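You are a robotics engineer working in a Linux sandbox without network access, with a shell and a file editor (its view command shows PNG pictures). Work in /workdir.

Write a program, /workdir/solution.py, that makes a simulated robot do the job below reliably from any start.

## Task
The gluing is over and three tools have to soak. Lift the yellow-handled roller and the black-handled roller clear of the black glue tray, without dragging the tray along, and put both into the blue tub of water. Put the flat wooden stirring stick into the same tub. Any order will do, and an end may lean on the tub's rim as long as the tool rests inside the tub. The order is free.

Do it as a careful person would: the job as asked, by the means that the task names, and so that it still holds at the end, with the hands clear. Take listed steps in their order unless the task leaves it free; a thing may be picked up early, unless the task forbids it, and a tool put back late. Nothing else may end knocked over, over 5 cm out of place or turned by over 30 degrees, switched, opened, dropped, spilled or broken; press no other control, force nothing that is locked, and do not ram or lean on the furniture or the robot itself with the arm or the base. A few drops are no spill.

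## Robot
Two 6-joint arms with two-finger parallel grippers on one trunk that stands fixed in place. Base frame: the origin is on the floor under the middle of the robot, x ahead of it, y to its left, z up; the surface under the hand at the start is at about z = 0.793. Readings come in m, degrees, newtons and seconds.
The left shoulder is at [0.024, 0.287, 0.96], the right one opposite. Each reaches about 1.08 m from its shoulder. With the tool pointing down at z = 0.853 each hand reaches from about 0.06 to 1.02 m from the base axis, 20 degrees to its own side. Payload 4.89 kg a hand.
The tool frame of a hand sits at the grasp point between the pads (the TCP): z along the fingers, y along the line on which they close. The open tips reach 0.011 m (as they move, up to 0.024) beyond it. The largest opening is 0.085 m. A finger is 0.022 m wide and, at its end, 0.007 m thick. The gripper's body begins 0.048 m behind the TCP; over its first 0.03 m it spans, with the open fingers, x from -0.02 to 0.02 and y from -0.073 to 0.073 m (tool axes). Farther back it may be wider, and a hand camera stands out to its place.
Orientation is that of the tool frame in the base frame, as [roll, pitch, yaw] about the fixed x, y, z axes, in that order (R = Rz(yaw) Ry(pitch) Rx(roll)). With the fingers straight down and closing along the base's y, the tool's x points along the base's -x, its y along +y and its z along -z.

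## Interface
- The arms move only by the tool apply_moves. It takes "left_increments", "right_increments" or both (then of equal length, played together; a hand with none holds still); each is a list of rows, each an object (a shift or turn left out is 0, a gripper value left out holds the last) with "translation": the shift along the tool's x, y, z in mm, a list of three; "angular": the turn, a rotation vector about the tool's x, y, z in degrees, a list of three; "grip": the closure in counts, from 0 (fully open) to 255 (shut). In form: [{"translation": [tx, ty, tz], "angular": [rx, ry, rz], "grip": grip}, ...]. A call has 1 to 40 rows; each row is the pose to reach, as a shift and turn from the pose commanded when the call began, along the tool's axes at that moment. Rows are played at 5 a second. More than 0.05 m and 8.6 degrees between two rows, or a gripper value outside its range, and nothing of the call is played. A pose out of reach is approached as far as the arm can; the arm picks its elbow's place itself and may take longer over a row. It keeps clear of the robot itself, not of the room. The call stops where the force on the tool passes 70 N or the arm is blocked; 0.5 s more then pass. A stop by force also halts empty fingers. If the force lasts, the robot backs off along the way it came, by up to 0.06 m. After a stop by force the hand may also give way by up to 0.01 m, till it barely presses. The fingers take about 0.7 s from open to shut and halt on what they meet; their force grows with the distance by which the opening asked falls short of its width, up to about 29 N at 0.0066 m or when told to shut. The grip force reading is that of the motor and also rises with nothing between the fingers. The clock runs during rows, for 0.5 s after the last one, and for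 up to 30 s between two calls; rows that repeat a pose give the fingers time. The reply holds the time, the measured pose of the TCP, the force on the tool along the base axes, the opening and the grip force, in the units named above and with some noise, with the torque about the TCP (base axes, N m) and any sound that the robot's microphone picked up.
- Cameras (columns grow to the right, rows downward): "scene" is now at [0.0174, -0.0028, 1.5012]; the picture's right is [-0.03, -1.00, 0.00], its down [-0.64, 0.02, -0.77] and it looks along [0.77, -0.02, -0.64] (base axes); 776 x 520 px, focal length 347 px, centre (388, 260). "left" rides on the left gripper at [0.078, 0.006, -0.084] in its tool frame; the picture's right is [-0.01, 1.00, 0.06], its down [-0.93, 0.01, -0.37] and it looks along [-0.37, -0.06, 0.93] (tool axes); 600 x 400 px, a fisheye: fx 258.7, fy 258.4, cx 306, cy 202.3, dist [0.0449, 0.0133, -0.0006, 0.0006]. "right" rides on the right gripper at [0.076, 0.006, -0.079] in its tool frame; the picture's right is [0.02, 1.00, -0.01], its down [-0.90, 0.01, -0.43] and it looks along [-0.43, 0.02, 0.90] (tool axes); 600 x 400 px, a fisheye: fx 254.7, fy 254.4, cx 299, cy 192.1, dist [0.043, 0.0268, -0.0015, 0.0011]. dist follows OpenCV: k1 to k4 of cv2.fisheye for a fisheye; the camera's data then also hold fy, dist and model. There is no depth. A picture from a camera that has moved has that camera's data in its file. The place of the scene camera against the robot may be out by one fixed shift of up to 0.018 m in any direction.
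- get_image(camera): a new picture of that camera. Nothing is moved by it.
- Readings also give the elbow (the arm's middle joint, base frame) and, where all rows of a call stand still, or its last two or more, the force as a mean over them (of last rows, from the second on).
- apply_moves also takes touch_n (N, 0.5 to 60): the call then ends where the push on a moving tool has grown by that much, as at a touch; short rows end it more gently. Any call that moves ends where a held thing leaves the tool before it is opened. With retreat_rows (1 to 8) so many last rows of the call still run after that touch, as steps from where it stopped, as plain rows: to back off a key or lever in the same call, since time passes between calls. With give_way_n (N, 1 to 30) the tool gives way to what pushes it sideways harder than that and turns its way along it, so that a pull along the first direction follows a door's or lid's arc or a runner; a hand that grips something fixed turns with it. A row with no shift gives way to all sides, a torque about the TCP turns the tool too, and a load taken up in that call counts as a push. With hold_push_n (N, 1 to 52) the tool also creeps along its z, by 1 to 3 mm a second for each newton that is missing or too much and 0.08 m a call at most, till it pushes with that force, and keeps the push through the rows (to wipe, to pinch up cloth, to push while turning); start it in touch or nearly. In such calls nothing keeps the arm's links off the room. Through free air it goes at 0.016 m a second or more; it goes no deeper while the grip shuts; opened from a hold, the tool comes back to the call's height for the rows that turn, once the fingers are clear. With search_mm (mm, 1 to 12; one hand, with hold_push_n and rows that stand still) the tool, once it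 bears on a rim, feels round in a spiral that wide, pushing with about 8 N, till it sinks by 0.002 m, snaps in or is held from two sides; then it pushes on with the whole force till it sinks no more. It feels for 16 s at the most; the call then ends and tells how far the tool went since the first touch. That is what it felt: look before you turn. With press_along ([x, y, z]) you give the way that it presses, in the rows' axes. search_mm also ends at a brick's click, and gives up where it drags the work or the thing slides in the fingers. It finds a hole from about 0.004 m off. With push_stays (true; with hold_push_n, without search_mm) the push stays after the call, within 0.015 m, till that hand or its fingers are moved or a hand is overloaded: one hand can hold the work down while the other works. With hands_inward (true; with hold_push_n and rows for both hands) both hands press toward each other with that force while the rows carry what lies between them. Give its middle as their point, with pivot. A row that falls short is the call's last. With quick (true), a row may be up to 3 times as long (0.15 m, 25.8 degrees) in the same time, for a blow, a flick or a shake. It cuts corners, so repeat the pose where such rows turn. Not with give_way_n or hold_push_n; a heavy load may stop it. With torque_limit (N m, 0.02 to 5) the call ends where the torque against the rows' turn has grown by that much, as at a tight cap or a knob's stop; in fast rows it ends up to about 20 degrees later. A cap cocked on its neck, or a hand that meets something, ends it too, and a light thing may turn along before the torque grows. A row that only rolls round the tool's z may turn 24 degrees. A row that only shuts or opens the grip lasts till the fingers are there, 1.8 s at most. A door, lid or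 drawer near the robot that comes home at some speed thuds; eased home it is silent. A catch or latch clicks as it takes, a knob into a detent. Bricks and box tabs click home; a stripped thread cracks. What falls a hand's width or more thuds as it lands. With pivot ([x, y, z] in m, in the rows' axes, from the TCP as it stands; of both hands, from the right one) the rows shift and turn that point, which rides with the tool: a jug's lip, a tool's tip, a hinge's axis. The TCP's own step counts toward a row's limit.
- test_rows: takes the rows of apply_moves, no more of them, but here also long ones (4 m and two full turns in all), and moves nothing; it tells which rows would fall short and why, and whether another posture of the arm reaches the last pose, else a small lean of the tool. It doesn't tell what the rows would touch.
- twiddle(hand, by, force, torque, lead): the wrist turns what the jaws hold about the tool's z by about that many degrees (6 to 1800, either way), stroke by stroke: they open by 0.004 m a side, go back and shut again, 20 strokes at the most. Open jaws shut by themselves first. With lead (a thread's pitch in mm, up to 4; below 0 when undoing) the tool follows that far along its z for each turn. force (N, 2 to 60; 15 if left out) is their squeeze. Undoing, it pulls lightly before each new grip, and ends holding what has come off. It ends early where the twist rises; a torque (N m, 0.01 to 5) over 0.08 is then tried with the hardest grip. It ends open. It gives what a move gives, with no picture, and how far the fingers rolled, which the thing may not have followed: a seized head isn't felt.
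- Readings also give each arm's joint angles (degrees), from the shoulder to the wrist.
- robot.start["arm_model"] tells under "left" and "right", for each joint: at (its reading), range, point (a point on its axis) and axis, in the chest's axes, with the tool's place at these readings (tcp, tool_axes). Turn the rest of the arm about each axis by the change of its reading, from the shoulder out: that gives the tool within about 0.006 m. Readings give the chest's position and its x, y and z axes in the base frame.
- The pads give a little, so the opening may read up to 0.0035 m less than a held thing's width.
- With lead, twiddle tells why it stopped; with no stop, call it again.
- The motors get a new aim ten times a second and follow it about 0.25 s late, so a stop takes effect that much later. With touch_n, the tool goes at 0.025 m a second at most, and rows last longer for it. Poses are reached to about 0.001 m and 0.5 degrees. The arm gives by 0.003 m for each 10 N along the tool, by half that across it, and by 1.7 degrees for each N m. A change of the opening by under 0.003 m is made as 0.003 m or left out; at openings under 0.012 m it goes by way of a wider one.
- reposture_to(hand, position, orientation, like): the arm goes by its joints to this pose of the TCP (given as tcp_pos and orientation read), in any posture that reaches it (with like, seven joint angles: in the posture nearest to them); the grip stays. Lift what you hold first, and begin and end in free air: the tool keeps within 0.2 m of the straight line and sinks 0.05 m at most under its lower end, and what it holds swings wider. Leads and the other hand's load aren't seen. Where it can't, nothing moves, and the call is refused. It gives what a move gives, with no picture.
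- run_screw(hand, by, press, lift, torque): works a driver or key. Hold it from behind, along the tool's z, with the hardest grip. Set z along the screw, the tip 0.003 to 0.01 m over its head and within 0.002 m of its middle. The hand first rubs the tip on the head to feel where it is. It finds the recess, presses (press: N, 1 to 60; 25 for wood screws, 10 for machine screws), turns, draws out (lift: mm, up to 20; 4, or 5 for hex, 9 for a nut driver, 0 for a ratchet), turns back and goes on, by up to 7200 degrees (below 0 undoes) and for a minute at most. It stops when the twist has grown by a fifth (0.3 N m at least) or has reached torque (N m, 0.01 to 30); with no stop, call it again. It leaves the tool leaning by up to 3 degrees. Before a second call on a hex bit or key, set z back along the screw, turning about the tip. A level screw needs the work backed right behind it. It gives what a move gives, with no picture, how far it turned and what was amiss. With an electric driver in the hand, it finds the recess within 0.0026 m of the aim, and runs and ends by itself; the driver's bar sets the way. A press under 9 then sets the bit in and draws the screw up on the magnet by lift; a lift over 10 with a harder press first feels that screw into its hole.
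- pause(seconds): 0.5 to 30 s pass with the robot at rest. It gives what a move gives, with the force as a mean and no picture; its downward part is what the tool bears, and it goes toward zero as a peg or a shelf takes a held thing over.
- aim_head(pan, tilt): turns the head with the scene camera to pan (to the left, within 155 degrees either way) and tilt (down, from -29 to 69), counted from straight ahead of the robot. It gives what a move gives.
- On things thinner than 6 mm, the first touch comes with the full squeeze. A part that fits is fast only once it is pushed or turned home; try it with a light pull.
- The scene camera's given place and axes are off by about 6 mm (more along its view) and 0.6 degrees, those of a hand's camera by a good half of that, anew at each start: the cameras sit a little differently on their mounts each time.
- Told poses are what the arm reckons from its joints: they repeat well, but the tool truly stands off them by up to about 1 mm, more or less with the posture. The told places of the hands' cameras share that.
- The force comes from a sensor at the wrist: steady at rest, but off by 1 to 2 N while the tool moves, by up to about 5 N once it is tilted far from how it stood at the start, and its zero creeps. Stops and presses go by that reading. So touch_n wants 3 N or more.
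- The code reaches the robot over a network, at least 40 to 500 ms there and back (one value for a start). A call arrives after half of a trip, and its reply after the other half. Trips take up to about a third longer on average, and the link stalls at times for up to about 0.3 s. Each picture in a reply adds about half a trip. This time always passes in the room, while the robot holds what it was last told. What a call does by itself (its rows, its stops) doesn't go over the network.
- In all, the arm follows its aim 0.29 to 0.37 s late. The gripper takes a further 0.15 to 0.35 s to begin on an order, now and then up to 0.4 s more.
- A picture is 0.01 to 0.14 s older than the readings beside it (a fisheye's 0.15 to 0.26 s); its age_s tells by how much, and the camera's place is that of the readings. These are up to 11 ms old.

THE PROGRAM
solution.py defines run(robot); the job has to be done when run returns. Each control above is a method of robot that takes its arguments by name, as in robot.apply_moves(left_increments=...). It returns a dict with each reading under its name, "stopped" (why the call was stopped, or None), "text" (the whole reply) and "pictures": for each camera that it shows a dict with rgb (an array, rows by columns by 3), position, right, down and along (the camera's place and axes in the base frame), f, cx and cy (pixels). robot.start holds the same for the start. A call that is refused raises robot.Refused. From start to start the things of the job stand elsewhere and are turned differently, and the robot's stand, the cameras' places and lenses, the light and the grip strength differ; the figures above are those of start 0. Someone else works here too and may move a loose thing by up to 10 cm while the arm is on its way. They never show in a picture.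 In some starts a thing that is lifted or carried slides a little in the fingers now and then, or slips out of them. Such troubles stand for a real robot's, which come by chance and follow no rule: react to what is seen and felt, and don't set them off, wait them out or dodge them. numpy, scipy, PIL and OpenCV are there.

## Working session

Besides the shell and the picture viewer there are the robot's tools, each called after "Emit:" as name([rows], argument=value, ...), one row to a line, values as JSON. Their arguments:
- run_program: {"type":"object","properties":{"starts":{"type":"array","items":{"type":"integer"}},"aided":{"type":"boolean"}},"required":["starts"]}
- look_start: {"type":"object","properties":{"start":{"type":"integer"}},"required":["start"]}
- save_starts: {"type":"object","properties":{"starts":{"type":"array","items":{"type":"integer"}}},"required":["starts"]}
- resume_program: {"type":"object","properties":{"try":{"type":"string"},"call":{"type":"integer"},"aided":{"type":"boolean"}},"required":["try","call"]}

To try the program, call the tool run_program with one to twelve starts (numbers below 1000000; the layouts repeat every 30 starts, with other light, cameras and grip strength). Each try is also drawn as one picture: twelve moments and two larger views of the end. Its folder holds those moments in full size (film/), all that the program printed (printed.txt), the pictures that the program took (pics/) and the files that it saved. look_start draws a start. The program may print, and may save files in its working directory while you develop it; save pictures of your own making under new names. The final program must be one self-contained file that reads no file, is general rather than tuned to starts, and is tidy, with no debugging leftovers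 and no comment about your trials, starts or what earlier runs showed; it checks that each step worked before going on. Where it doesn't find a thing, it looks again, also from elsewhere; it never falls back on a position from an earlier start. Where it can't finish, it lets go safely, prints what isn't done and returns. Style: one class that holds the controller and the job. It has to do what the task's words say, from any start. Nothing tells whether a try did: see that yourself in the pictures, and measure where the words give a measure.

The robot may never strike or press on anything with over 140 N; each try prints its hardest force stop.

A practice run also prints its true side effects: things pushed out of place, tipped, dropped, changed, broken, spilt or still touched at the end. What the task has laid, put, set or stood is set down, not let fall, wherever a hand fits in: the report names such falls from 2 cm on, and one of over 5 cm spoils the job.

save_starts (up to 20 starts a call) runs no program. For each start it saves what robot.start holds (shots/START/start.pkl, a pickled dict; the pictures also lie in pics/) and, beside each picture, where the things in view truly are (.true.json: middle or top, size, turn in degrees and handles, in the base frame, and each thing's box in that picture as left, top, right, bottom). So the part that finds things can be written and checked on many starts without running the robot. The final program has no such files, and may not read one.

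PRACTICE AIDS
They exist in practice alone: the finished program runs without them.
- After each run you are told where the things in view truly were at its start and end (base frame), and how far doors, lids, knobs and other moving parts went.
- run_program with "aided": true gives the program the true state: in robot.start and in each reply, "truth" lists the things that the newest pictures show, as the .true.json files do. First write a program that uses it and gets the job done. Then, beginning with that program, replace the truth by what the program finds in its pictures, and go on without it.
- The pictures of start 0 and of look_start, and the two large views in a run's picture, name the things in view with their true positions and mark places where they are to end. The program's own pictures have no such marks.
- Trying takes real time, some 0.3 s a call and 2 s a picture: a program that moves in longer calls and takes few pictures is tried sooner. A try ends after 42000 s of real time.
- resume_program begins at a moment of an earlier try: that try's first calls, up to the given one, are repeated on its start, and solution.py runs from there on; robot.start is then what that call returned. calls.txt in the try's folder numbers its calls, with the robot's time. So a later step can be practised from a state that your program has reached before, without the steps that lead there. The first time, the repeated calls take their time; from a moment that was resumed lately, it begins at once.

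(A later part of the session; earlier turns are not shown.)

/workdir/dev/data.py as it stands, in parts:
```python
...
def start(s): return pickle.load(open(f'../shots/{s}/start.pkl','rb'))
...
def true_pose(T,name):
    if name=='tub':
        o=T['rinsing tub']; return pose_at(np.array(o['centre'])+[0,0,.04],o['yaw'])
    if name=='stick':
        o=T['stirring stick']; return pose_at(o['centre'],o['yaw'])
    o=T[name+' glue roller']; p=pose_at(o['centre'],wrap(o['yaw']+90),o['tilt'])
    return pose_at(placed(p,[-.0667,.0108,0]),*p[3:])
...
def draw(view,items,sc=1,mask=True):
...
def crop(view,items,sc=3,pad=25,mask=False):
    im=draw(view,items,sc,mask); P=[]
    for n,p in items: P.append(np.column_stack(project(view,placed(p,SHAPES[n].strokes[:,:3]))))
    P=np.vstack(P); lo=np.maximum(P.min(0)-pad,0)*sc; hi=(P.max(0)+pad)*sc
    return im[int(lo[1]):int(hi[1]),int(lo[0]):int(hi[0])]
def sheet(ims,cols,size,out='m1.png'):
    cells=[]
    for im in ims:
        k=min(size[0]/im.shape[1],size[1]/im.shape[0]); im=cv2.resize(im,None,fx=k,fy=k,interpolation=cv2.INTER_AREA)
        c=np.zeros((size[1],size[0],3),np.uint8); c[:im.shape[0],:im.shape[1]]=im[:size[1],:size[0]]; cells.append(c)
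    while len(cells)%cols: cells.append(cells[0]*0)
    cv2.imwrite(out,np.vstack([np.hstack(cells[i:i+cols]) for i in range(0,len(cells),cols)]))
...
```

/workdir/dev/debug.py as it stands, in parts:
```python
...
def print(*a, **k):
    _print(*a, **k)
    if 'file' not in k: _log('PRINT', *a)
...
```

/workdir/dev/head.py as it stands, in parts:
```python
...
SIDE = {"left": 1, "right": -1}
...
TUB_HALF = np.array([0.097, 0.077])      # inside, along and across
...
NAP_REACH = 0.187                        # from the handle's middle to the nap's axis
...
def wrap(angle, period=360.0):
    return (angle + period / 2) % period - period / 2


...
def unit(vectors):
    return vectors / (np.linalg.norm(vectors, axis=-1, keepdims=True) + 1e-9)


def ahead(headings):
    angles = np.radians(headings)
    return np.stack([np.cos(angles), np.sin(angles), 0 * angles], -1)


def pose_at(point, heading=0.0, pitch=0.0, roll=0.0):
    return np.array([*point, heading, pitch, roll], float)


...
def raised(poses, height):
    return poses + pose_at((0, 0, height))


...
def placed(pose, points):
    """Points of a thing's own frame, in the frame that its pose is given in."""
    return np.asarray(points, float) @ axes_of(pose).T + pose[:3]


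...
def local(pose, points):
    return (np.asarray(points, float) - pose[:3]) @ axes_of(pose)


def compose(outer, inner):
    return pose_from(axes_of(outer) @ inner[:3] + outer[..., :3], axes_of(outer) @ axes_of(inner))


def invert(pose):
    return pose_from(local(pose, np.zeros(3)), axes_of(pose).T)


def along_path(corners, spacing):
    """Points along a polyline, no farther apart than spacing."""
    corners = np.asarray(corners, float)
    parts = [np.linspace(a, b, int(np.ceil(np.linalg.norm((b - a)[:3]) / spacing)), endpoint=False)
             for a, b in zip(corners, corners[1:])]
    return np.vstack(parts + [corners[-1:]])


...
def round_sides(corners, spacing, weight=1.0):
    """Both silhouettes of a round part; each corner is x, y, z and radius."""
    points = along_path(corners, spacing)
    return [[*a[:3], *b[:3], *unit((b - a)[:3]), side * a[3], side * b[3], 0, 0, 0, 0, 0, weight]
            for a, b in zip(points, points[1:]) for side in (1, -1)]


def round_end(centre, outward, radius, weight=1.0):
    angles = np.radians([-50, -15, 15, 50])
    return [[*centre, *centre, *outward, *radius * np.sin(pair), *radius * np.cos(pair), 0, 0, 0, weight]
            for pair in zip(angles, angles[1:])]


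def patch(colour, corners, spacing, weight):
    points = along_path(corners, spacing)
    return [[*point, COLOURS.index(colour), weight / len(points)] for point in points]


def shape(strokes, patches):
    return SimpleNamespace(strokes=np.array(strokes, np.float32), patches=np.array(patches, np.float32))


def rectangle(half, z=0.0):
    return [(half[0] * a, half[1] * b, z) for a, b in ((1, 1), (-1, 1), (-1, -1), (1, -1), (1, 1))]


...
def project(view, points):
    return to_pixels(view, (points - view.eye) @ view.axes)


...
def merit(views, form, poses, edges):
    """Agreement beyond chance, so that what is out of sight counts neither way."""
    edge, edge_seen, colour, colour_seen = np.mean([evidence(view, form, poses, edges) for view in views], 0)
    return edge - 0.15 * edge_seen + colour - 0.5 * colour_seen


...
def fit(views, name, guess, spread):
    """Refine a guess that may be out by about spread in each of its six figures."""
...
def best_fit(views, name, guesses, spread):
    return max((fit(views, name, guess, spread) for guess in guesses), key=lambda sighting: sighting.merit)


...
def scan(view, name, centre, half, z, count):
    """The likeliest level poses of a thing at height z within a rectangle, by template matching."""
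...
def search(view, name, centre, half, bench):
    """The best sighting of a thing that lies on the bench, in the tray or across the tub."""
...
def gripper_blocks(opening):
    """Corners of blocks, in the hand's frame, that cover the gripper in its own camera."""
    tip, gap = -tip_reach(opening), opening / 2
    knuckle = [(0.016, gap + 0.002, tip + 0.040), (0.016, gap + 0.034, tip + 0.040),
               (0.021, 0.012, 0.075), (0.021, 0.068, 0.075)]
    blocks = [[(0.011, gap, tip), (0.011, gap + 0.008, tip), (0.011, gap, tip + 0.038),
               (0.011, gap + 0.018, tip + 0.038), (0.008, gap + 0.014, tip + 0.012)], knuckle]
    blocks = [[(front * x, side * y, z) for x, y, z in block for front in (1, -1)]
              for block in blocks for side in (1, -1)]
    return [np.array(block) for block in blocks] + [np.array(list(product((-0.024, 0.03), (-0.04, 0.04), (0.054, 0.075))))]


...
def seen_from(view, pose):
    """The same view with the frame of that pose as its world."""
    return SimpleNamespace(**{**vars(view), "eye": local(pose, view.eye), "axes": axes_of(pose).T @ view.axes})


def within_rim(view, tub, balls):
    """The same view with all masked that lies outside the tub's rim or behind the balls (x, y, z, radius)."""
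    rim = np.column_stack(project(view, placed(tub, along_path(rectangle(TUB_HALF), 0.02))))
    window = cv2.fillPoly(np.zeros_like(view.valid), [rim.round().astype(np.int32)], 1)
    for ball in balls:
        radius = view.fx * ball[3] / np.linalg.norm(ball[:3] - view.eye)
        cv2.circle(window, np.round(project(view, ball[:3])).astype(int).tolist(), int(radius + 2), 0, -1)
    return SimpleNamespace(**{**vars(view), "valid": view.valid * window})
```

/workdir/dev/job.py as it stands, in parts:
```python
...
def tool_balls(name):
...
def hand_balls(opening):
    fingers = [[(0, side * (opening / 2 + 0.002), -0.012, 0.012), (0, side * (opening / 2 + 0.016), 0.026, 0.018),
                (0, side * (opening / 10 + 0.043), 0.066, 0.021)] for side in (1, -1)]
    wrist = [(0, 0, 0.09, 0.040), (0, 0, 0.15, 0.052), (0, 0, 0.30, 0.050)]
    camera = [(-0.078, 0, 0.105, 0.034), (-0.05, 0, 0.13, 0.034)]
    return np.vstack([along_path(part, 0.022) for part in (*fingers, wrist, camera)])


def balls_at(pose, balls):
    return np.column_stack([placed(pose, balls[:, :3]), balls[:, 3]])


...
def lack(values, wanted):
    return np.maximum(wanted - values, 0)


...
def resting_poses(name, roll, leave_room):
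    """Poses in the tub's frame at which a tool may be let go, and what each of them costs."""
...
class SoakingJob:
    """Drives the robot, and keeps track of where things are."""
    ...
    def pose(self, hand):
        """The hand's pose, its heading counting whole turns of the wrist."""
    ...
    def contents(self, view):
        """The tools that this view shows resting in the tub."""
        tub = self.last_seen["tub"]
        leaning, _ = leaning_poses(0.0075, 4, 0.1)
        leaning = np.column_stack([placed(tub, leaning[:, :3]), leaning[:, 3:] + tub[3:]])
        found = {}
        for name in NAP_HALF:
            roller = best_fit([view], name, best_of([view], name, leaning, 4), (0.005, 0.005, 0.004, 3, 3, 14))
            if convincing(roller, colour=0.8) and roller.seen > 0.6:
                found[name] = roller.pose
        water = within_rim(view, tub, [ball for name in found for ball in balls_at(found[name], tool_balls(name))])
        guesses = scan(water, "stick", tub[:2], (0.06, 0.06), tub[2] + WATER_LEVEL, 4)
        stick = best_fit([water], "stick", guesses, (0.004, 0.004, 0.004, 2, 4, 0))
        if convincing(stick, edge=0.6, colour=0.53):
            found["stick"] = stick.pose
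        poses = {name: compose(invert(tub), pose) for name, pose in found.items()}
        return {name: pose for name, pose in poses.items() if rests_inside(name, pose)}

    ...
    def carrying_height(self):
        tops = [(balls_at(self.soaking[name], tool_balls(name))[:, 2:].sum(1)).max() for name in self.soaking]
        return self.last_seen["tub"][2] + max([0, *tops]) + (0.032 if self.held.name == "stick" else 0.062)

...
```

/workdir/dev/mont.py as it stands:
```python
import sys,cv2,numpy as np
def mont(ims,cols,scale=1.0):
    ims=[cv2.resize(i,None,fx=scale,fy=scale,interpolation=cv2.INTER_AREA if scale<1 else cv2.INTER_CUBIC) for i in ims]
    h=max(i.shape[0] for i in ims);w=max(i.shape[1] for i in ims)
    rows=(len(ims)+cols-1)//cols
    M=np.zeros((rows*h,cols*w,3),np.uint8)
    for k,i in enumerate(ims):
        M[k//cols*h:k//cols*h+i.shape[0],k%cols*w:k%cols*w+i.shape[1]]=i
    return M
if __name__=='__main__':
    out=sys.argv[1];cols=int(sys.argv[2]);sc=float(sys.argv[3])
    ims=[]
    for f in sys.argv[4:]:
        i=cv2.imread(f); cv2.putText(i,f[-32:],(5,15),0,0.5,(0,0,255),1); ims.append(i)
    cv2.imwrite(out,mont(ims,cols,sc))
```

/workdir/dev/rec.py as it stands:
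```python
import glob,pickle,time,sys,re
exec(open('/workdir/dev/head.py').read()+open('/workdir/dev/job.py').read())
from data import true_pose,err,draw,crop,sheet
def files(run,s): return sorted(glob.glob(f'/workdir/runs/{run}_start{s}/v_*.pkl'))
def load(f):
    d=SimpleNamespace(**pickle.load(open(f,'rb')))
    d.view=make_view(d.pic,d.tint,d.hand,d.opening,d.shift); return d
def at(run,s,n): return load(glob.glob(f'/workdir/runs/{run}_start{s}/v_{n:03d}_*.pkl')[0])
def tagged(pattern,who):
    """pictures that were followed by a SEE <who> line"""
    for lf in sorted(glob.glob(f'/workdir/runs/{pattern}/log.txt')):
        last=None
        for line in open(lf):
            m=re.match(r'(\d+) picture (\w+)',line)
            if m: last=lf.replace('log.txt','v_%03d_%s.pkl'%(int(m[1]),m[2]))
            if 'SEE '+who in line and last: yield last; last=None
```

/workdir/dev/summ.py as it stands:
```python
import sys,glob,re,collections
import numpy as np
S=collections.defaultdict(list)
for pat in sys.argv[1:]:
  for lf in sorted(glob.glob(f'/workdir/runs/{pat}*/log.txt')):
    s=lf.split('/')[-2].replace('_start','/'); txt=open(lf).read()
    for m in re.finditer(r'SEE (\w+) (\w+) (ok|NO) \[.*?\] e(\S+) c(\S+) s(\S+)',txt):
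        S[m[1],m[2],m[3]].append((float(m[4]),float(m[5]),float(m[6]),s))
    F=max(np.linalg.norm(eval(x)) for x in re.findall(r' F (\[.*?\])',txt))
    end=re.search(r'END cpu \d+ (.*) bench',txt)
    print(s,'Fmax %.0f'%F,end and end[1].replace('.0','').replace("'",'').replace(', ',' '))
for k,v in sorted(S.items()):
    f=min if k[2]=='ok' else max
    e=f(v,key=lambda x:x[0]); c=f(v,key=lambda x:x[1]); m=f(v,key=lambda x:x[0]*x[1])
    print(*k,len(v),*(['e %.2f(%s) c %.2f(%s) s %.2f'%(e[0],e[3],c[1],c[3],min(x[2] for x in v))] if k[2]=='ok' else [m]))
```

```bash
cd /workdir/dev; python3 - <<'E'
import re
h=open('head.py').read()
i=h.index('def within_rim')
h=h[:i]+'''def without(view, balls):
    """The same view with all masked that these balls (x, y, z, radius) hide."""
    valid = view.valid.copy()
    shell = unit(np.array(list(product((-1, 0, 1), repeat=3))))
    for ball in balls:
        pixels = np.column_stack(project(view, ball[:3] + (ball[3] + 0.002) * shell))
        cv2.fillConvexPoly(valid, cv2.convexHull(pixels.clip(-3000, 3000).round().astype(np.int32)), 0)
    return SimpleNamespace(**{**vars(view), "valid": valid})


def within_rim(view, tub):
    """The same view with all masked that lies outside the tub's rim."""
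    rim = np.column_stack(project(view, placed(tub, along_path(rectangle(TUB_HALF), 0.02))))
    window = cv2.fillPoly(np.zeros_like(view.valid), [rim.round().astype(np.int32)], 1)
    return SimpleNamespace(**{**vars(view), "valid": view.valid * window})
'''
open('head.py','w').write(h)
j=open('job.py').read()
j=j.replace('''        water = within_rim(view, tub, [ball for name in found for ball in balls_at(found[name], tool_balls(name))])
''','''        rollers = [ball for name, pose in found.items() for ball in balls_at(pose, tool_balls(name))]
        water = within_rim(without(view, rollers), tub)
''')
open('job.py','w').write(j)
E
cat >> rec.py <<'E'
from data import start
from scipy.optimize import least_squares
_M=start(0)['arm_model']
def fk(hand,q):
    m=_M[hand]; P=np.vstack([m['point'],m['tcp'],np.array(m['tcp'])+.1*np.array(m['tool_axes']).T[[0,2]]])
    for i in reversed(range(7)):
        P[i:]=Rotation.from_rotvec(np.multiply(m['axis'][i],q[i]-m['at'][i]),degrees=True).apply(P[i:]-P[i])+P[i]
    return P+[0,0,.96]
def arm_balls(hand,pose,opening):
    want=placed(pose,[(0,0,0),(-.1,0,0),(0,0,-.1)]); q0=np.array(_M[hand]['at']); q0[6]+=SIDE[hand]*pose[3]
    r=least_squares(lambda q:(fk(hand,q)[7:]-want).ravel(),q0); assert r.cost<1e-4,r.cost
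    P=fk(hand,r.x)
    chain=np.vstack([P[3:6],placed(pose,(0,0,.25))])
    return np.vstack([along_path(np.column_stack([chain,[.07]*4]),.04),balls_at(pose,hand_balls(opening))])
E
cat > t16.py <<'E'
from rec import *
from multiprocessing import Pool
np.set_printoptions(precision=1,suppress=True,linewidth=170)
cases=[]
for lf in sorted(glob.glob('/workdir/runs/0*/log.txt')):
    last=None
    for line in open(lf):
        m=re.match(r'(\d+) picture scene',line)
        if m: last=int(m[1])
        m=re.search(r'SEE watch_load (black|yellow|stick)',line)
        if m: run,s=lf.split('/')[-2].split('_start'); cases.append((run,int(s),last-1,m[1]))
def prep(c):
    run,s,n,name=c; a=at(run,s,n); b=at(run,s,n+1)
    b.m=without(b.view,arm_balls(a.cam,a.hand,a.opening)); return a,b
def one(c):
    run,s,n,name=c
    if name=='stick': return None
    a,b=prep(c); t=compose(invert(a.hand),true_pose(b.truth,name)); out='%s/%d/%d %s true %s'%(run,s,n,name[0],(t*[1e3,1e3,1e3,1,1,1])[[0,2,4]])
    g=pose_at((.025,0,-.004)); E=[]
    for views in ([a.view],[a.view,b.m]):
        ih=[seen_from(v,a.hand) for v in views]
        f=best_fit(ih,name,[g+pose_at((0,0,0),pitch=sag) for sag in (0,10,-8)],(0.004,0.0007,0.004,0.7,5,2))
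        out+=' | %s e%.2f c%.2f s%.2f'%((f.pose*[1e3,1e3,1e3,1,1,1])[[0,2,4]],f.edge,f.colour,f.seen); E.append(((f.pose-t)*[1e3,1e3,1e3,1,1,1])[[0,2,4]])
    return out,E
if __name__=='__main__':
    R=[r for r in Pool(4).map(one,cases) if r]
    for r in R: print(r[0])
    E=np.array([r[1] for r in R]); print(E.mean(0),E.std(0),abs(E).max(0))
    ims=[]
    for c in [('010',12,99,'yellow'),('010',4,95,'yellow'),('010',0,103,'black'),('010',16,99,'yellow')]:
        a,b=prep(c); p=true_pose(b.truth,c[3]); ims+=[draw(a.view,[(c[3],p)],3)[550:,600:1250],crop(b.m,[('tub',true_pose(b.truth,'tub')),(c[3],p)],3,pad=70,mask=True)]
    sheet(ims,4,(450,400))
E
time python3 t16.py; nproc
```

```text
009/1/80 b true [24.9  0.   0.2] | [22.  -0.8  4.4] e0.93 c0.99 s0.20 | [28.  -6.4 -3.1] e0.76 c0.98 s0.33
009/1/84 b true [23.9 -0.7  0.3] | [21.8 -0.9  4.1] e0.98 c1.00 s0.21 | [23.  -0.4  0.7] e0.85 c1.00 s0.49
009/1/110 y true [26.6 -5.   0. ] | [22.  -1.1  4. ] e0.98 c0.82 s0.25 | [25.9 -4.2 -1.7] e0.81 c0.84 s0.28
009/1/114 y true [26.4 -4.9 -0.1] | [23.9 -3.7  2.8] e0.98 c0.97 s0.25 | [22.4 -6.3 -0.9] e0.76 c0.99 s0.56
010/0/99 b true [24.5 -4.9 -0.1] | [22.1 -7.4 10.1] e0.81 c1.00 s0.19 | [ 28.  -10.2  -1.3] e0.63 c1.00 s0.27
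010/0/103 b true [25.3 -7.1 13.1] | [20.8 -3.1 15.8] e0.96 c1.00 s0.18 | [ 30.5 -15.9   9.3] e0.88 c1.00 s0.13
010/0/129 y true [24.6 -5.7 -0.1] | [19.  -3.7 11.1] e0.91 c0.81 s0.21 | [23.8 -5.   1. ] e0.70 c0.81 s0.22
010/0/133 y true [25.  -5.6  0.4] | [21.8 -7.9  9.9] e0.82 c1.00 s0.22 | [ 21.2 -10.3   0.7] e0.72 c1.00 s0.49
010/12/65 b true [23.  -1.1  0.3] | [21.8 -7.   8.7] e0.82 c1.00 s0.18 | [26.5 -4.8 -5.3] e0.70 c0.99 s0.31
010/12/69 b true [22.6 -2.   0.2] | [ 25.1 -11.9   6.6] e0.81 c1.00 s0.20 | [24.5 -4.5 -0.4] e0.78 c1.00 s0.45
010/12/95 y true [25.1 -4.2 -0.7] | [21.5 -6.3  9.7] e0.90 c0.98 s0.21 | [28.5 -9.  -3.2] e0.58 c1.00 s0.27
010/12/99 y true [25.3 -5.1  1.5] | [20.6 -5.1 11. ] e0.96 c1.00 s0.21 | [ 21.4 -11.8   4.7] e0.79 c1.00 s0.16
010/12/124 y true [25.  -3.9 -0.8] | [20.9 -5.9  9.3] e0.89 c0.97 s0.21 | [27.8 -7.9 -4. ] e0.56 c0.99 s0.24
010/12/128 y true [25.  -4.6  1.1] | [20.6 -5.  11. ] e0.94 c1.00 s0.21 | [18.3 -9.   5.4] e0.79 c1.00 s0.16
010/12/132 y true [27.   6.6 13.9] | [ 23.5 -11.1  12.2] e0.68 c0.97 s0.23 | [ 23.4 -10.5  11.9] e0.71 c0.96 s0.11
010/12/136 y true [41.1 34.4 41.2] | [18.1 -0.8 13.3] e0.94 c0.92 s0.20 | [19.2 -2.2 12.6] e0.94 c0.91 s0.10
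010/16/65 b true [25.  -0.2 -0.2] | [22.9 -5.5  7.5] e0.91 c1.00 s0.18 | [ 26.1 -11.8  -2.8] e0.58 c1.00 s0.32
010/16/69 b true [25.6  0.7  0.7] | [22.3 -4.8  8.5] e0.92 c1.00 s0.19 | [23.9 -6.6  7.6] e0.87 c1.00 s0.12
010/16/95 y true [27.2 -6.1 -1.6] | [23.6 -7.6  5.6] e0.97 c0.96 s0.23 | [ 27.5 -10.3   0.5] e0.74 c0.95 s0.26
010/16/99 y true [27.7 -4.1  0.3] | [21.6 -5.3  8. ] e0.97 c1.00 s0.25 | [ 24.5 -10.   -1.8] e0.70 c1.00 s0.48
010/4/65 b true [23.2 -1.5  0.5] | [26.  -8.2  1.2] e0.85 c1.00 s0.24 | [28.  -7.3 -4. ] e0.69 c0.99 s0.32
010/4/69 b true [23.1 -1.7  0.2] | [23.5 -5.3  3.7] e0.86 c1.00 s0.24 | [22.8 -1.1  0.1] e0.79 c1.00 s0.46
010/4/95 y true [24.4 -2.4  0.5] | [24.6 -3.7  1.3] e0.98 c0.77 s0.26 | [26.7 -6.1 -0.5] e0.63 c0.78 s0.26
010/4/99 y true [23.8 -0.8  5. ] | [26.8 -7.1  1.1] e0.95 c0.83 s0.26 | [26.7 -6.9  1. ] e0.95 c0.83 s0.13
010/4/124 y true [25.  -4.7 -0.3] | [26.8 -7.6 -1.2] e0.98 c0.77 s0.26 | [27.5 -8.1 -2.2] e0.66 c0.75 s0.27
010/4/128 y true [24.9 -3.8  0.4] | [27.5 -7.5 -1.6] e0.97 c0.85 s0.26 | [26.8 -6.6 -1. ] e0.97 c0.85 s0.13
010/7/65 b true [25.5 -4.6 -0.6] | [25.1 -6.4  4.5] e0.93 c1.00 s0.20 | [27.7 -7.8 -0.2] e0.80 c1.00 s0.33
010/7/69 b true [25.5 -4.5 -0.3] | [21.8 -0.5  5.1] e0.95 c1.00 s0.21 | [26.5 -4.7 -0.7] e0.91 c1.00 s0.50
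010/7/95 y true [26.5 -6.7 -1.2] | [23.1 -2.9  3.3] e0.98 c0.93 s0.23 | [19.4 -4.6 -1.2] e0.72 c0.97 s0.38
010/7/99 y true [26.4 -4.7  0.9] | [21.   0.1  5.2] e0.91 c1.00 s0.25 | [25.7 -7.9 -1.4] e0.86 c0.99 s0.51
[[-2.9 -3.2  4.1]
 [-0.6 -5.3 -1.8]] [[4.6 7.5 7.2]
 [5.1 7.  5.6]] [[23.  35.3 27.9]
 [21.9 36.6 28.6]]
2
real	0m13.365s
user	0m23.419s
sys	0m0.877s
```

View /workdir/dev/m1.png

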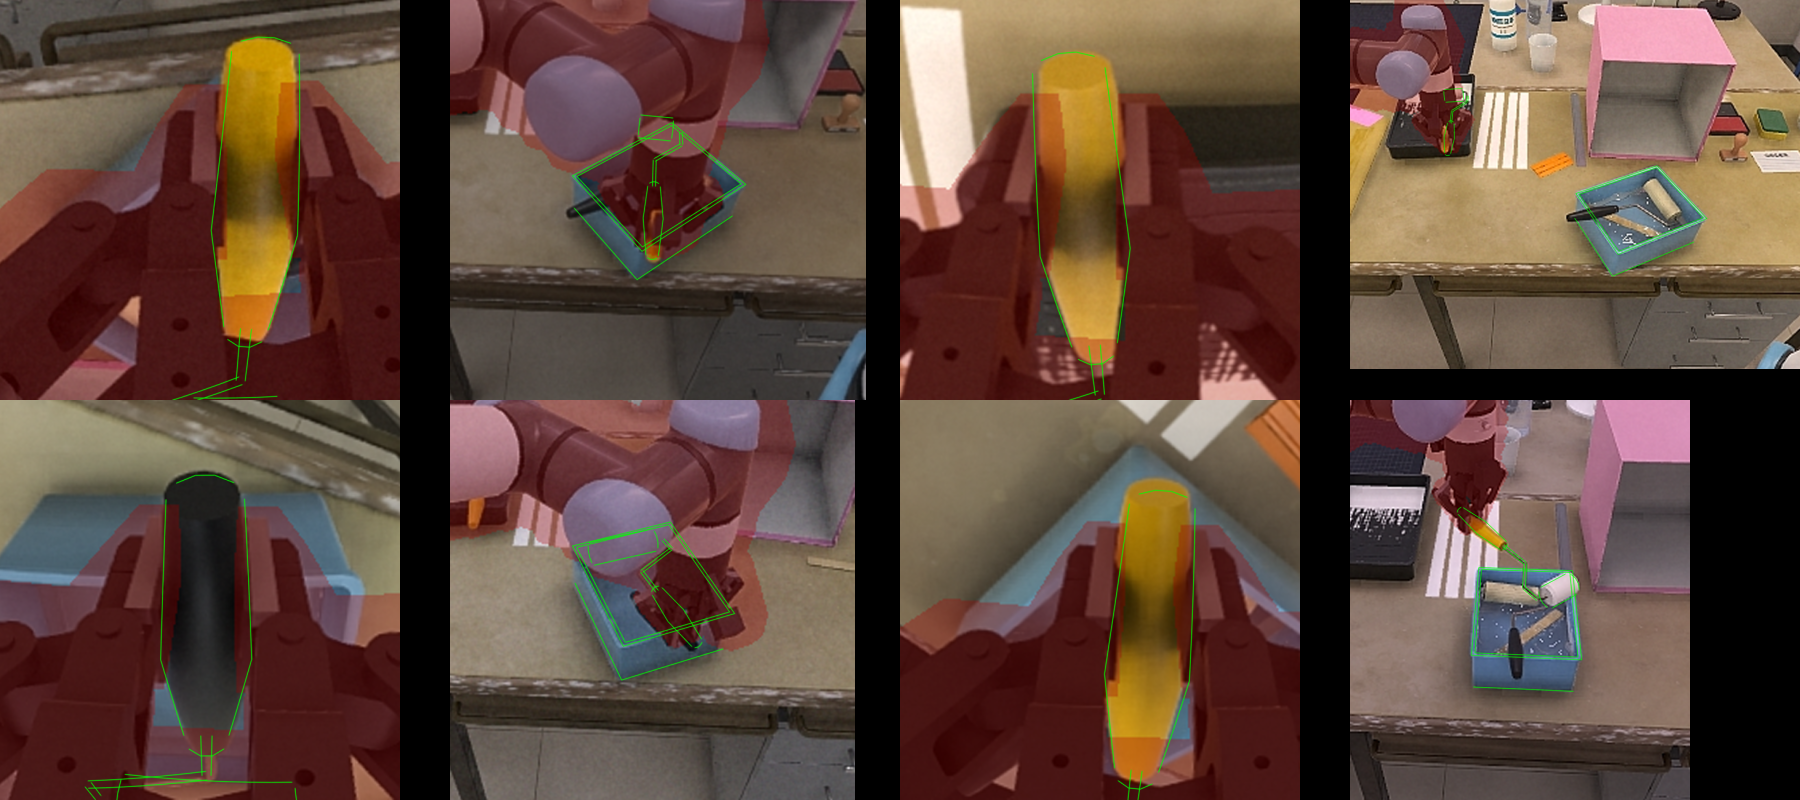

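```bash
cd /workdir/dev; sed -i 's/(-0.024, 0.03), (-0.04, 0.04), (0.054, 0.075)/(-0.024, 0.03), (-0.04, 0.04), (0.06, 0.075)/' head.py; cat > t17.py <<'E'
from t16 import *
import rec
D=[]
for c in cases:
    run,s,n,name=c
    if name=='stick' or (s==12 and n>130): continue
    a=at(run,s,n); b=at(run,s,n+1); D.append((seen_from(a.view,a.hand),compose(invert(a.hand),true_pose(b.truth,name)),name))
def form(p):
    x0,r0,x1,r1,x2,r2=p/1000
    h=[(x0,0,0,r0),(x1,0,0,r1),(x2,0,0,r2)]
    st=round_sides(h,.01)+round_end(h[0][:3],(-1,0,0),r0,1.5)+round_end(h[-1][:3],(1,0,0),r2)
    return shape(st,patch('black',[(-.05,0,0),(.05,0,0)],.02,1e-6))
off=np.array([pose_at((x,y,z),h) for x,y,z,h in product((-.001,0,.001),np.arange(-.002,.0021,.0005),(-.001,0,.001),(-1,-.5,0,.5,1))])
def score(p):
    f=form(p); return np.mean([merit([v],f,t*[1,0,1,0,1,0]+off,'sharp').max() for v,t,n in D])
p=np.array([-58,7,0,12,58,8.]); best=score(p); print(best)
for it in range(3):
    for i,st in enumerate([1,.3,4,.3,1,.4]):
        for k in (-3,-2,-1,1,2,3):
            q=p.copy(); q[i]+=k*st; s=score(q)
            if s>best: best,pb=s,q
        p=pb if 'pb' in dir() else p
    print(p,best)
E
time python3 t17.py
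```

```text
0.5623
[-59.    6.7 -12.   11.7  58.    8. ] 0.5729402
[-59.    6.7 -12.   11.7  58.    8. ] 0.5729402
[-59.    6.7 -12.   11.7  58.    8. ] 0.5729402
real	0m15.082s
user	0m14.707s
sys	0m0.463s
```

```bash
cd /workdir/dev; cat > t18.py <<'E'
from t16 import *
V={'own':lambda a,b:[a.view],'both':lambda a,b:[a.view,b.m]}
S=[(0.004,0.0007,0.004,0.7,5,2),(0.003,0.0007,0.0012,0.7,5,2),(0.003,0.0007,0.0012,0.7,2.5,2)]
def one(c):
    run,s,n,name=c
    if name=='stick' or (s==12 and n>130): return None
    a,b=prep(c); t=compose(invert(a.hand),true_pose(b.truth,name))
    g=pose_at((.025,0,-.004)); E=[]
    for k in V:
      for sp in S:
        ih=[seen_from(v,a.hand) for v in V[k](a,b)]
        f=best_fit(ih,name,[compose(pose_at((0,0,-.004),pitch=sag),g+pose_at((0,0,.004))) for sag in (0,7,14)],sp)
        E.append([*((f.pose-t)*[1e3,1e3,1e3,1,1,1])[[0,2,4]],f.edge*10,f.colour*10])
    return c,E
R=[r for r in Pool(2).map(one,cases) if r]
E=np.array([r[1] for r in R])
for r,e in zip(R,E): print(r[0][1:],e[:,2])
print(np.hstack([E.mean(0)[:,:3],E.std(0)[:,:3],abs(E).max(0)[:,:3],E.min(0)[:,3:]]))
E
time python3 t18.py
```

```text
(1, 80, 'black') [ 2.6 -0.   1.  -3.9 -3.9 -3.5]
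(1, 84, 'black') [-1.  -1.4 -1.4  0.3 -0.3 -0.3]
(1, 110, 'yellow') [ 0.7 -1.5 -0.9 -1.8 -1.9 -1.7]
(1, 114, 'yellow') [ 0.2 -0.6  0.2 -1.1  0.4  0.3]
(0, 99, 'black') [ 1.7  1.   2.3 -0.  -0.  -0.2]
(0, 103, 'black') [-2.1 -2.3 -2.1 -5.5 -3.8 -3.8]
(0, 129, 'yellow') [2.4 1.3 1.3 1.4 1.1 1.1]
(0, 133, 'yellow') [ 0.1 -0.9 -0.6  0.8  0.5  0.9]
(12, 65, 'black') [-0.8 -1.8 -0.8 -4.7 -5.7 -3.9]
(12, 69, 'black') [ 0.6 -0.3  0.7 -0.3 -0.5 -0.5]
(12, 95, 'yellow') [ 1.5 -0.2  1.3 -3.4 -3.8  1.1]
(12, 99, 'yellow') [-0.4 -2.2  1.8 -3.  -1.9  2.6]
(12, 124, 'yellow') [-0.5  3.2  4.2 -3.5 -3.4 -3. ]
(12, 128, 'yellow') [ 1.4 -0.2  2.6 -4.9 -2.7  1.6]
(16, 65, 'black') [ 4.2  4.3  3.5 -0.2 -0.1 -0.1]
(16, 69, 'black') [ 2.3 -0.7  0.1  0.3 -0.5  0.2]
(16, 95, 'yellow') [4.2 2.4 3.8 0.2 2.  2.2]
(16, 99, 'yellow') [ 1.9  1.9  4.3 -2.5 -2.6 -2.4]
(4, 65, 'black') [-0.6 -0.8  2.8 -3.9 -4.5 -3.6]
(4, 69, 'black') [-2.7 -2.2 -2.1 -0.3 -0.4 -0.3]
(4, 95, 'yellow') [-1.7 -3.3 -2.1 -2.4 -2.1 -2.2]
(4, 99, 'yellow') [ 1.6 -4.8 -3.9 -4.2 -4.2 -3.5]
(4, 124, 'yellow') [-2.6 -2.5 -2.1 -3.1 -3.2 -2. ]
(4, 128, 'yellow') [-3.3 -3.6 -2.2 -2.8 -3.5 -1.8]
(7, 65, 'black') [3.3 2.9 4.2 0.7 0.2 0.6]
(7, 69, 'black') [ 1.9  1.7  1.7 -0.4  0.3  0.3]
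(7, 95, 'yellow') [ 2.6  0.4  1.9 -0.1 -0.1 -0.1]
(7, 99, 'yellow') [ 0.6 -1.1  0.2 -2.3 -2.3 -2.1]
[[ 0.2 -1.7  0.6  2.1  2.5  2.   4.1  7.3  4.2  5.9  7.7]
 [ 1.6 -3.7 -0.4  1.8  2.5  2.1  4.3  8.4  4.8  6.9  7.7]
 [ 0.6 -2.5  0.7  1.5  2.4  2.2  3.   6.8  4.3  6.1  7.7]
 [ 0.9 -2.9 -1.8  2.7  2.8  2.   7.   8.4  5.5  6.2  7.3]
 [ 1.2 -3.4 -1.7  2.5  2.6  2.   7.   7.4  5.7  6.   7.3]
 [ 0.8 -2.5 -0.9  2.   2.2  1.9  7.   8.1  3.9  5.9  7.4]]
real	0m27.825s
user	0m51.270s
sys	0m0.491s
```

```bash
cd /workdir/dev; cat > t19.py <<'E'
from t16 import *
def one(c):
    run,s,n,name=c
    a,b=prep(c); t=true_pose(b.truth,'tub'); t[2]-=.001
    load=balls_at(compose(a.hand,pose_at((.025,0,-.004)) if name!='stick' else pose_at((0,0,-.012))),tool_balls(name))
    views=[without(v,load) for v in (a.view,b.m)]
    sp=(0.004, 0.004, 0, 2, 0, 0)
    def d(f): e=err(f.pose,t,'tub'); return '%3.0f %3.0f m%.2f e%.2f c%.2f s%.2f'%(np.linalg.norm(e[:2]),e[3],f.merit,f.edge,f.colour,f.seen)
    out='%d/%d %s '%(s,n,name[0])+d(fit(views,'tub',t,sp))
    rng=np.random.default_rng(n); k=t+pose_at(rng.uniform(.04,.1)*ahead(rng.uniform(0,360)),rng.uniform(-15,15))
    out+=' | stale '+d(fit(views,'tub',k,sp))
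    out+=' | scan '+d(best_fit(views,'tub',scan(views[1],'tub',k[:2],(.14,.14),k[2],2),sp))
    if name=='stick':
        ih=[seen_from(a.view,a.hand)]; f=best_fit(ih,name,[pose_at((0,0,-.012),pitch=p) for p in (0,10,-8)],(0.003,0.0007,0.002,0.7,3,0))
        out+=' | %s %s e%.2f c%.2f'%((f.pose*[1e3,1e3,1e3,1,1,1])[[0,2,4]],(local(a.hand,b.truth['stirring stick']['centre'])*1e3)[[0,2]],f.edge,f.colour)
    return out
for r in Pool(2).map(one,cases): print(r)
E
time python3 t19.py
```

```text
1/49 s   2  -0 m0.51 e0.92 c0.96 s0.43 | stale  55  -1 m0.24 e0.52 c0.70 s0.43 | scan   2  -0 m0.51 e0.92 c0.96 s0.43 | [ -1. -13.   2.] [  2.7 -10.8] e0.92 c0.97
1/53 s   2  -1 m0.67 e0.87 c0.94 s0.58 | stale  24  -1 m0.30 e0.45 c0.75 s0.55 | scan   2  -1 m0.67 e0.86 c0.94 s0.58 | [  0.8 -15.5   1.1] [  2.  -11.2] e0.96 c1.00
1/80 b   2  -1 m0.52 e0.88 c0.98 s0.45 | stale  73 -11 m-0.11 e0.07 c0.36 s0.54 | scan   2  -1 m0.52 e0.88 c0.97 s0.45
1/84 b   2  -0 m0.52 e0.85 c0.95 s0.46 | stale  69   3 m-0.12 e0.01 c0.39 s0.48 | scan   2  -0 m0.52 e0.85 c0.95 s0.46
1/110 y   1  -0 m0.52 e0.80 c0.87 s0.54 | stale  88   4 m0.07 e0.45 c0.36 s0.43 | scan   1  -0 m0.52 e0.80 c0.87 s0.54
1/114 y   2   1 m0.44 e0.83 c0.82 s0.46 | stale  86  -2 m-0.22 e-0.04 c0.23 s0.53 | scan   2   1 m0.44 e0.83 c0.82 s0.46
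0/99 b   6  -1 m0.51 e0.89 c0.94 s0.46 | stale  47  -0 m0.30 e0.55 c0.83 s0.43 | scan   6  -1 m0.51 e0.88 c0.94 s0.46
0/103 b   7   0 m0.23 e0.80 c0.94 s0.24 | stale  57 -12 m-0.05 e0.10 c0.28 s0.24 | scan  43  -5 m0.21 e0.55 c0.71 s0.37
0/129 y   7  -0 m0.48 e0.82 c0.90 s0.47 | stale  56  12 m-0.02 e0.12 c0.50 s0.50 | scan   7  -0 m0.47 e0.82 c0.89 s0.47
0/133 y   6  -1 m0.45 e0.75 c0.88 s0.48 | stale 103  -8 m0.14 e0.45 c0.53 s0.44 | scan   6  -1 m0.44 e0.75 c0.90 s0.47
12/34 s   3  -0 m0.53 e0.92 c0.99 s0.43 | stale   3   0 m0.51 e0.90 c0.94 s0.44 | scan   3  -0 m0.53 e0.92 c0.99 s0.43 | [  1.1 -16.8  -1.4] [  1.6 -14.4] e0.97 c0.97
12/38 s   1   1 m0.71 e0.90 c0.98 s0.58 | stale  35   3 m0.38 e0.55 c0.75 s0.59 | scan   1   1 m0.71 e0.91 c0.98 s0.58 | [  1.3 -16.7  -1.4] [  1.5 -15. ] e0.98 c0.96
12/65 b   3  -0 m0.51 e0.92 c0.97 s0.43 | stale  39  -0 m0.32 e0.59 c0.84 s0.43 | scan   3  -0 m0.51 e0.92 c0.97 s0.43
12/69 b   1  -0 m0.37 e0.83 c0.94 s0.37 | stale  61   4 m0.03 e0.21 c0.50 s0.53 | scan   1  -0 m0.37 e0.83 c0.94 s0.37
12/95 y   4   0 m0.48 e0.83 c0.91 s0.46 | stale  58   0 m0.09 e0.35 c0.52 s0.45 | scan   4   0 m0.48 e0.83 c0.91 s0.46
12/99 y   3  -0 m0.14 e0.62 c0.82 s0.21 | stale  47  -0 m0.00 e0.24 c0.38 s0.43 | scan  32  16 m0.11 e0.43 c0.50 s0.39
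12/124 y   4  -0 m0.47 e0.83 c0.91 s0.46 | stale  72  12 m0.00 e0.24 c0.42 s0.43 | scan   4  -0 m0.47 e0.83 c0.91 s0.46
12/128 y   4   0 m0.12 e0.66 c0.88 s0.18 | stale  70  -4 m-0.14 e0.21 c0.06 s0.52 | scan  32  16 m0.12 e0.43 c0.57 s0.38
12/132 y   0   1 m0.78 e0.80 c0.91 s0.74 | stale  47   1 m0.19 e0.32 c0.57 s0.77 | scan   0   1 m0.78 e0.80 c0.91 s0.74
12/136 y   1   0 m0.21 e0.72 c0.76 s0.28 | stale  50 -11 m-0.00 e0.03 c0.67 s0.19 | scan 141 -18 m0.01 e0.52 c0.09 s0.14
16/34 s   1   0 m0.53 e0.94 c1.00 s0.42 | stale   1  -0 m0.53 e0.93 c0.99 s0.42 | scan   2   0 m0.53 e0.94 c1.00 s0.42 | [ -0.2 -10.    1.9] [ 0.7 -7.8] e0.99 c1.00
16/38 s   2   0 m0.66 e0.92 c0.96 s0.52 | stale  51   3 m0.09 e0.29 c0.54 s0.51 | scan   2   0 m0.66 e0.92 c0.98 s0.52 | [ 0.  -9.7  2.3] [ 0.3 -7.2] e0.98 c0.98
16/65 b   1   0 m0.52 e0.94 c0.98 s0.42 | stale  38   1 m0.41 e0.73 c0.92 s0.41 | scan   1   0 m0.52 e0.94 c0.98 s0.42
16/69 b   2   0 m0.32 e0.91 c0.93 s0.28 | stale  58   6 m0.18 e0.49 c0.54 s0.49 | scan  37   3 m0.26 e0.58 c0.76 s0.40
16/95 y   1   0 m0.60 e0.87 c0.95 s0.52 | stale  68 -10 m0.13 e0.41 c0.45 s0.61 | scan   2   0 m0.61 e0.87 c0.95 s0.52
16/99 y   1   0 m0.42 e0.81 c0.85 s0.44 | stale  59  -0 m0.29 e0.75 c0.63 s0.39 | scan   1   0 m0.42 e0.81 c0.85 s0.44
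4/34 s   1  -0 m0.52 e0.93 c0.98 s0.43 | stale   2  -0 m0.51 e0.93 c0.93 s0.43 | scan   1  -0 m0.52 e0.93 c0.98 s0.43 | [ -0.2 -14.2   0.8] [ 0.6 -9. ] e0.91 c0.93
4/38 s   1   1 m0.68 e0.90 c0.94 s0.59 | stale  55   2 m0.29 e0.47 c0.67 s0.58 | scan   1   1 m0.68 e0.90 c0.94 s0.59 | [ -0.6 -12.9  -0.9] [ 0.9 -8.9] e0.92 c0.96
4/65 b   2  -0 m0.51 e0.92 c0.95 s0.43 | stale  32   0 m0.31 e0.55 c0.84 s0.43 | scan   2  -1 m0.51 e0.92 c0.95 s0.43
4/69 b   1   0 m0.40 e0.84 c0.89 s0.39 | stale  60   9 m0.02 e0.17 c0.52 s0.56 | scan   8   3 m0.39 e0.66 c0.94 s0.42
4/95 y   2  -0 m0.44 e0.82 c0.89 s0.43 | stale  70 -10 m-0.09 e0.16 c0.26 s0.43 | scan   2  -0 m0.44 e0.82 c0.90 s0.43
4/99 y   6   1 m0.21 e0.72 c0.87 s0.28 | stale  77  -2 m-0.03 e0.29 c0.25 s0.51 | scan  25  11 m0.18 e0.48 c0.70 s0.39
4/124 y   2  -0 m0.43 e0.80 c0.87 s0.43 | stale  82  16 m0.05 e0.27 c0.50 s0.43 | scan   3  -0 m0.43 e0.81 c0.88 s0.43
4/128 y   3   0 m0.23 e0.81 c0.88 s0.27 | stale  58  -4 m0.06 e0.38 c0.35 s0.56 | scan  35  -1 m0.25 e0.51 c0.79 s0.44
7/34 s   3   0 m0.51 e0.96 c0.97 s0.39 | stale   3  -0 m0.50 e0.96 c0.96 s0.39 | scan   3   0 m0.51 e0.96 c0.97 s0.39 | [ -2.2 -11.4   1.5] [ 0.8 -9.1] e0.88 c0.89
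7/38 s   2  -0 m0.61 e0.94 c0.96 s0.48 | stale  75   1 m0.13 e0.39 c0.53 s0.46 | scan   2  -0 m0.61 e0.93 c0.96 s0.48 | [ -2.7 -12.8   1.9] [  1.3 -11.3] e0.94 c0.97
7/65 b   3   0 m0.52 e0.96 c0.96 s0.42 | stale  45  -1 m0.39 e0.72 c0.90 s0.40 | scan   3   0 m0.52 e0.96 c0.96 s0.42
7/69 b   3  -0 m0.46 e0.92 c0.93 s0.41 | stale  61   7 m0.17 e0.45 c0.55 s0.48 | scan   3  -0 m0.46 e0.92 c0.93 s0.41
7/95 y   4  -0 m0.46 e0.86 c0.84 s0.45 | stale  70 -10 m-0.12 e0.17 c0.20 s0.45 | scan   4  -0 m0.46 e0.86 c0.84 s0.45
7/99 y   3   0 m0.44 e0.89 c0.85 s0.42 | stale  50  -2 m0.12 e0.43 c0.46 s0.48 | scan   3   0 m0.44 e0.89 c0.85 s0.42
real	0m20.819s
user	0m39.471s
sys	0m0.689s
```

```bash
cd /workdir/dev; python3 summ.py 009 010 | head -9 | cut -c1-200; cat > t20.py <<'E'
from rec import *
np.set_printoptions(precision=1,suppress=True,linewidth=170)
class R: start={'left_grip_width':.0172}
def plan(name,soaking,show=10):
    j=SoakingJob(R); j.last_seen['tub']=tub=pose_at((0,0,0)); j.soaking=soaking
    j.held=SimpleNamespace(name=name,pose=pose_at((.025,0,-.004)))
    rests,cost=resting_poses(name,0,leave_room=not soaking)
    levels = rests * [1, 1, 0, 1, 0, 1] + pose_at((0, 0, j.carrying_height()))
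    levels[:, :3] -= ahead(rests[:, 3]) * NAP_REACH * (1 - np.cos(np.radians(rests[:, 4:5])))
    hovers, goals = (compose(poses, invert(j.held.pose)) for poses in (levels, rests))
    goals[:, 3] = hovers[:, 3] + wrap(goals[:, 3] - hovers[:, 3])
    gaps = j.gaps(np.linspace(hovers, raised(goals, 0.014), 7), .0172).min(0)
    tot=cost+10*lack(gaps,.008); order=np.argsort(tot); out=[]
    for h in list(dict.fromkeys(rests[order,3]))[:show]:
        i=next(i for i in order if rests[i,3]==h); out.append(rests[i])
        print(name,rests[i]*[1e3,1e3,1e3,1,1,1],'nap',placed(rests[i],(NAP_REACH,0,0))[:2]*1e3,'cost %.3f gap %.1f tot %.3f'%(cost[i],gaps[i]*1e3,tot[i]))
    return out
if __name__=='__main__':
    b=plan('black',{},4)[0]
    plan('yellow',{'black':b})
    print(); plan('yellow',{'black':pose_at((-.099,.017,.003),1,15,6)})
E
python3 t20.py
```

```text
009/1 Fmax 13 {stick: [53 39 -47 -133 3 0] black: [100 2 8 -177 16 10] yellow: [108 83 11 -143 14 -2]}
010/0 Fmax 3 {black: [-110 21 3 1 15 10] yellow: [86 67 3 -140 14 17]}
010/12 Fmax 6 {black: [-99 10 10 2 15 12] yellow: [-95 -73 3 44 15 -24] stick: [-37 -26 -51 37 2 0]}
010/16 Fmax 6 {black: [-99 17 3 1 15 6] stick: [-28 1 -54 -48 1 -0]}
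010/17 Fmax 2 {}
010/4 Fmax 4 {black: [-98 15 8 2 15 17] yellow: [-94 -72 -1 43 14 -13] stick: [-17 3 -53 136 -0 0]}
010/5 Fmax 2 {}
010/7 Fmax 11 {black: [-99 13 10 4 15 16] yellow: [-95 -74 7 44 15 -5] stick: [-12 -4 -57 45 -8 0]}
010/9 Fmax 1 {}
black [-110.7   16.    13.2    0.    17.2    0. ] nap [68. 16.] cost 0.004 gap 10.0 tot 0.004
black [ 110.7  -16.    13.2 -180.    17.2    0. ] nap [-68. -16.] cost 0.004 gap 10.0 tot 0.004
black [-113.7   31.5   14.3   -5.    17.5    0. ] nap [64. 16.] cost 0.023 gap 10.2 tot 0.023
black [113.7 -31.5  14.3 175.   17.5   0. ] nap [-64. -16.] cost 0.023 gap 10.2 tot 0.023
yellow [ 106.2   35.7   12.1 -155.    16.8    0. ] nap [-56. -40.] cost 0.011 gap 8.4 tot 0.011
yellow [ 103.3   49.6   11.1 -150.    16.5    0. ] nap [-52. -40.] cost 0.008 gap 7.7 tot 0.011
yellow [ 108.1   21.2   12.6 -160.    17.     0. ] nap [-60. -40.] cost 0.013 gap 8.8 tot 0.013
yellow [  99.6   49.8    9.9 -150.    16.1    0. ] nap [-56. -40.] cost 0.003 gap 7.0 tot 0.013
yellow [ 108.7    6.3   12.7 -165.    17.     0. ] nap [-64. -40.] cost 0.013 gap 9.3 tot 0.013
yellow [108.2 -67.1  12.5 170.   16.9   0. ] nap [-68. -36.] cost 0.012 gap 7.8 tot 0.014
yellow [110.  -55.6  13.  175.   17.1   0. ] nap [-68. -40.] cost 0.014 gap 9.4 tot 0.014
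yellow [ 110.   -24.4   13.  -175.    17.1    0. ] nap [-68. -40.] cost 0.014 gap 8.8 tot 0.014
yellow [108.7 -78.3  12.7 165.   17.    0. ] nap [-64. -32.] cost 0.013 gap 7.8 tot 0.015
yellow [ 110.7  -40.    13.2 -180.    17.2    0. ] nap [-68. -40.] cost 0.015 gap 9.0 tot 0.015

yellow [-105.1  -75.    12.2   40.    16.8    0. ] nap [32. 40.] cost 0.012 gap 8.4 tot 0.012
yellow [108.2 -71.1  12.5 170.   16.9   0. ] nap [-68. -40.] cost 0.012 gap 7.8 tot 0.014
yellow [ 110.   -24.4   13.  -175.    17.1    0. ] nap [-68. -40.] cost 0.014 gap 9.0 tot 0.014
yellow [110.  -55.6  13.  175.   17.1   0. ] nap [-68. -40.] cost 0.014 gap 9.4 tot 0.014
yellow [-94.4 -86.4  13.1  45.   17.1   0. ] nap [32. 40.] cost 0.015 gap 8.5 tot 0.015
yellow [ 110.7  -40.    13.2 -180.    17.2    0. ] nap [-68. -40.] cost 0.015 gap 9.1 tot 0.015
yellow [ 108.2   -8.9   12.5 -170.    16.9    0. ] nap [-68. -40.] cost 0.012 gap 7.7 tot 0.016
yellow [-109.9  -75.5   13.4   25.    17.2    0. ] nap [52. -0.] cost 0.016 gap 8.0 tot 0.016
yellow [-108.7  -74.7   13.8   40.    17.4    0. ] nap [28. 40.] cost 0.017 gap 8.4 tot 0.017
yellow [  97.8   75.6    9.3 -140.    15.9    0. ] nap [-40. -40.] cost 0.001 gap 6.4 tot 0.017
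```

```bash
cd /workdir/dev; cat > t21.py <<'E'
from rec import *
ims=[]
for run,s in [('009',1),('010',4),('010',7),('010',12),('010',0)]:
    f=list(tagged(f'{run}_start{s}','inspect_tub'))[-1]; d=load(f)
    v=d.view; px=np.column_stack(project(v,placed(true_pose(d.truth,'tub'),rectangle(TUB_HALF)))); lo=np.maximum(px.min(0)-60,0).astype(int); hi=(px.max(0)+60).astype(int)
    ims.append(v.rgb[lo[1]:hi[1],lo[0]:hi[0],::-1].astype(np.uint8))
import glob
f=sorted(glob.glob('../runs/010_start16/film/*'))
print(f[-3:]); ims.append(cv2.imread(f[-1]))
sheet(ims,3,(450,400))
E
python3 t21.py
```

```text
['../runs/010_start16/film/09_197s.png', '../runs/010_start16/film/10_228s.png', '../runs/010_start16/film/11_255s.png']
```

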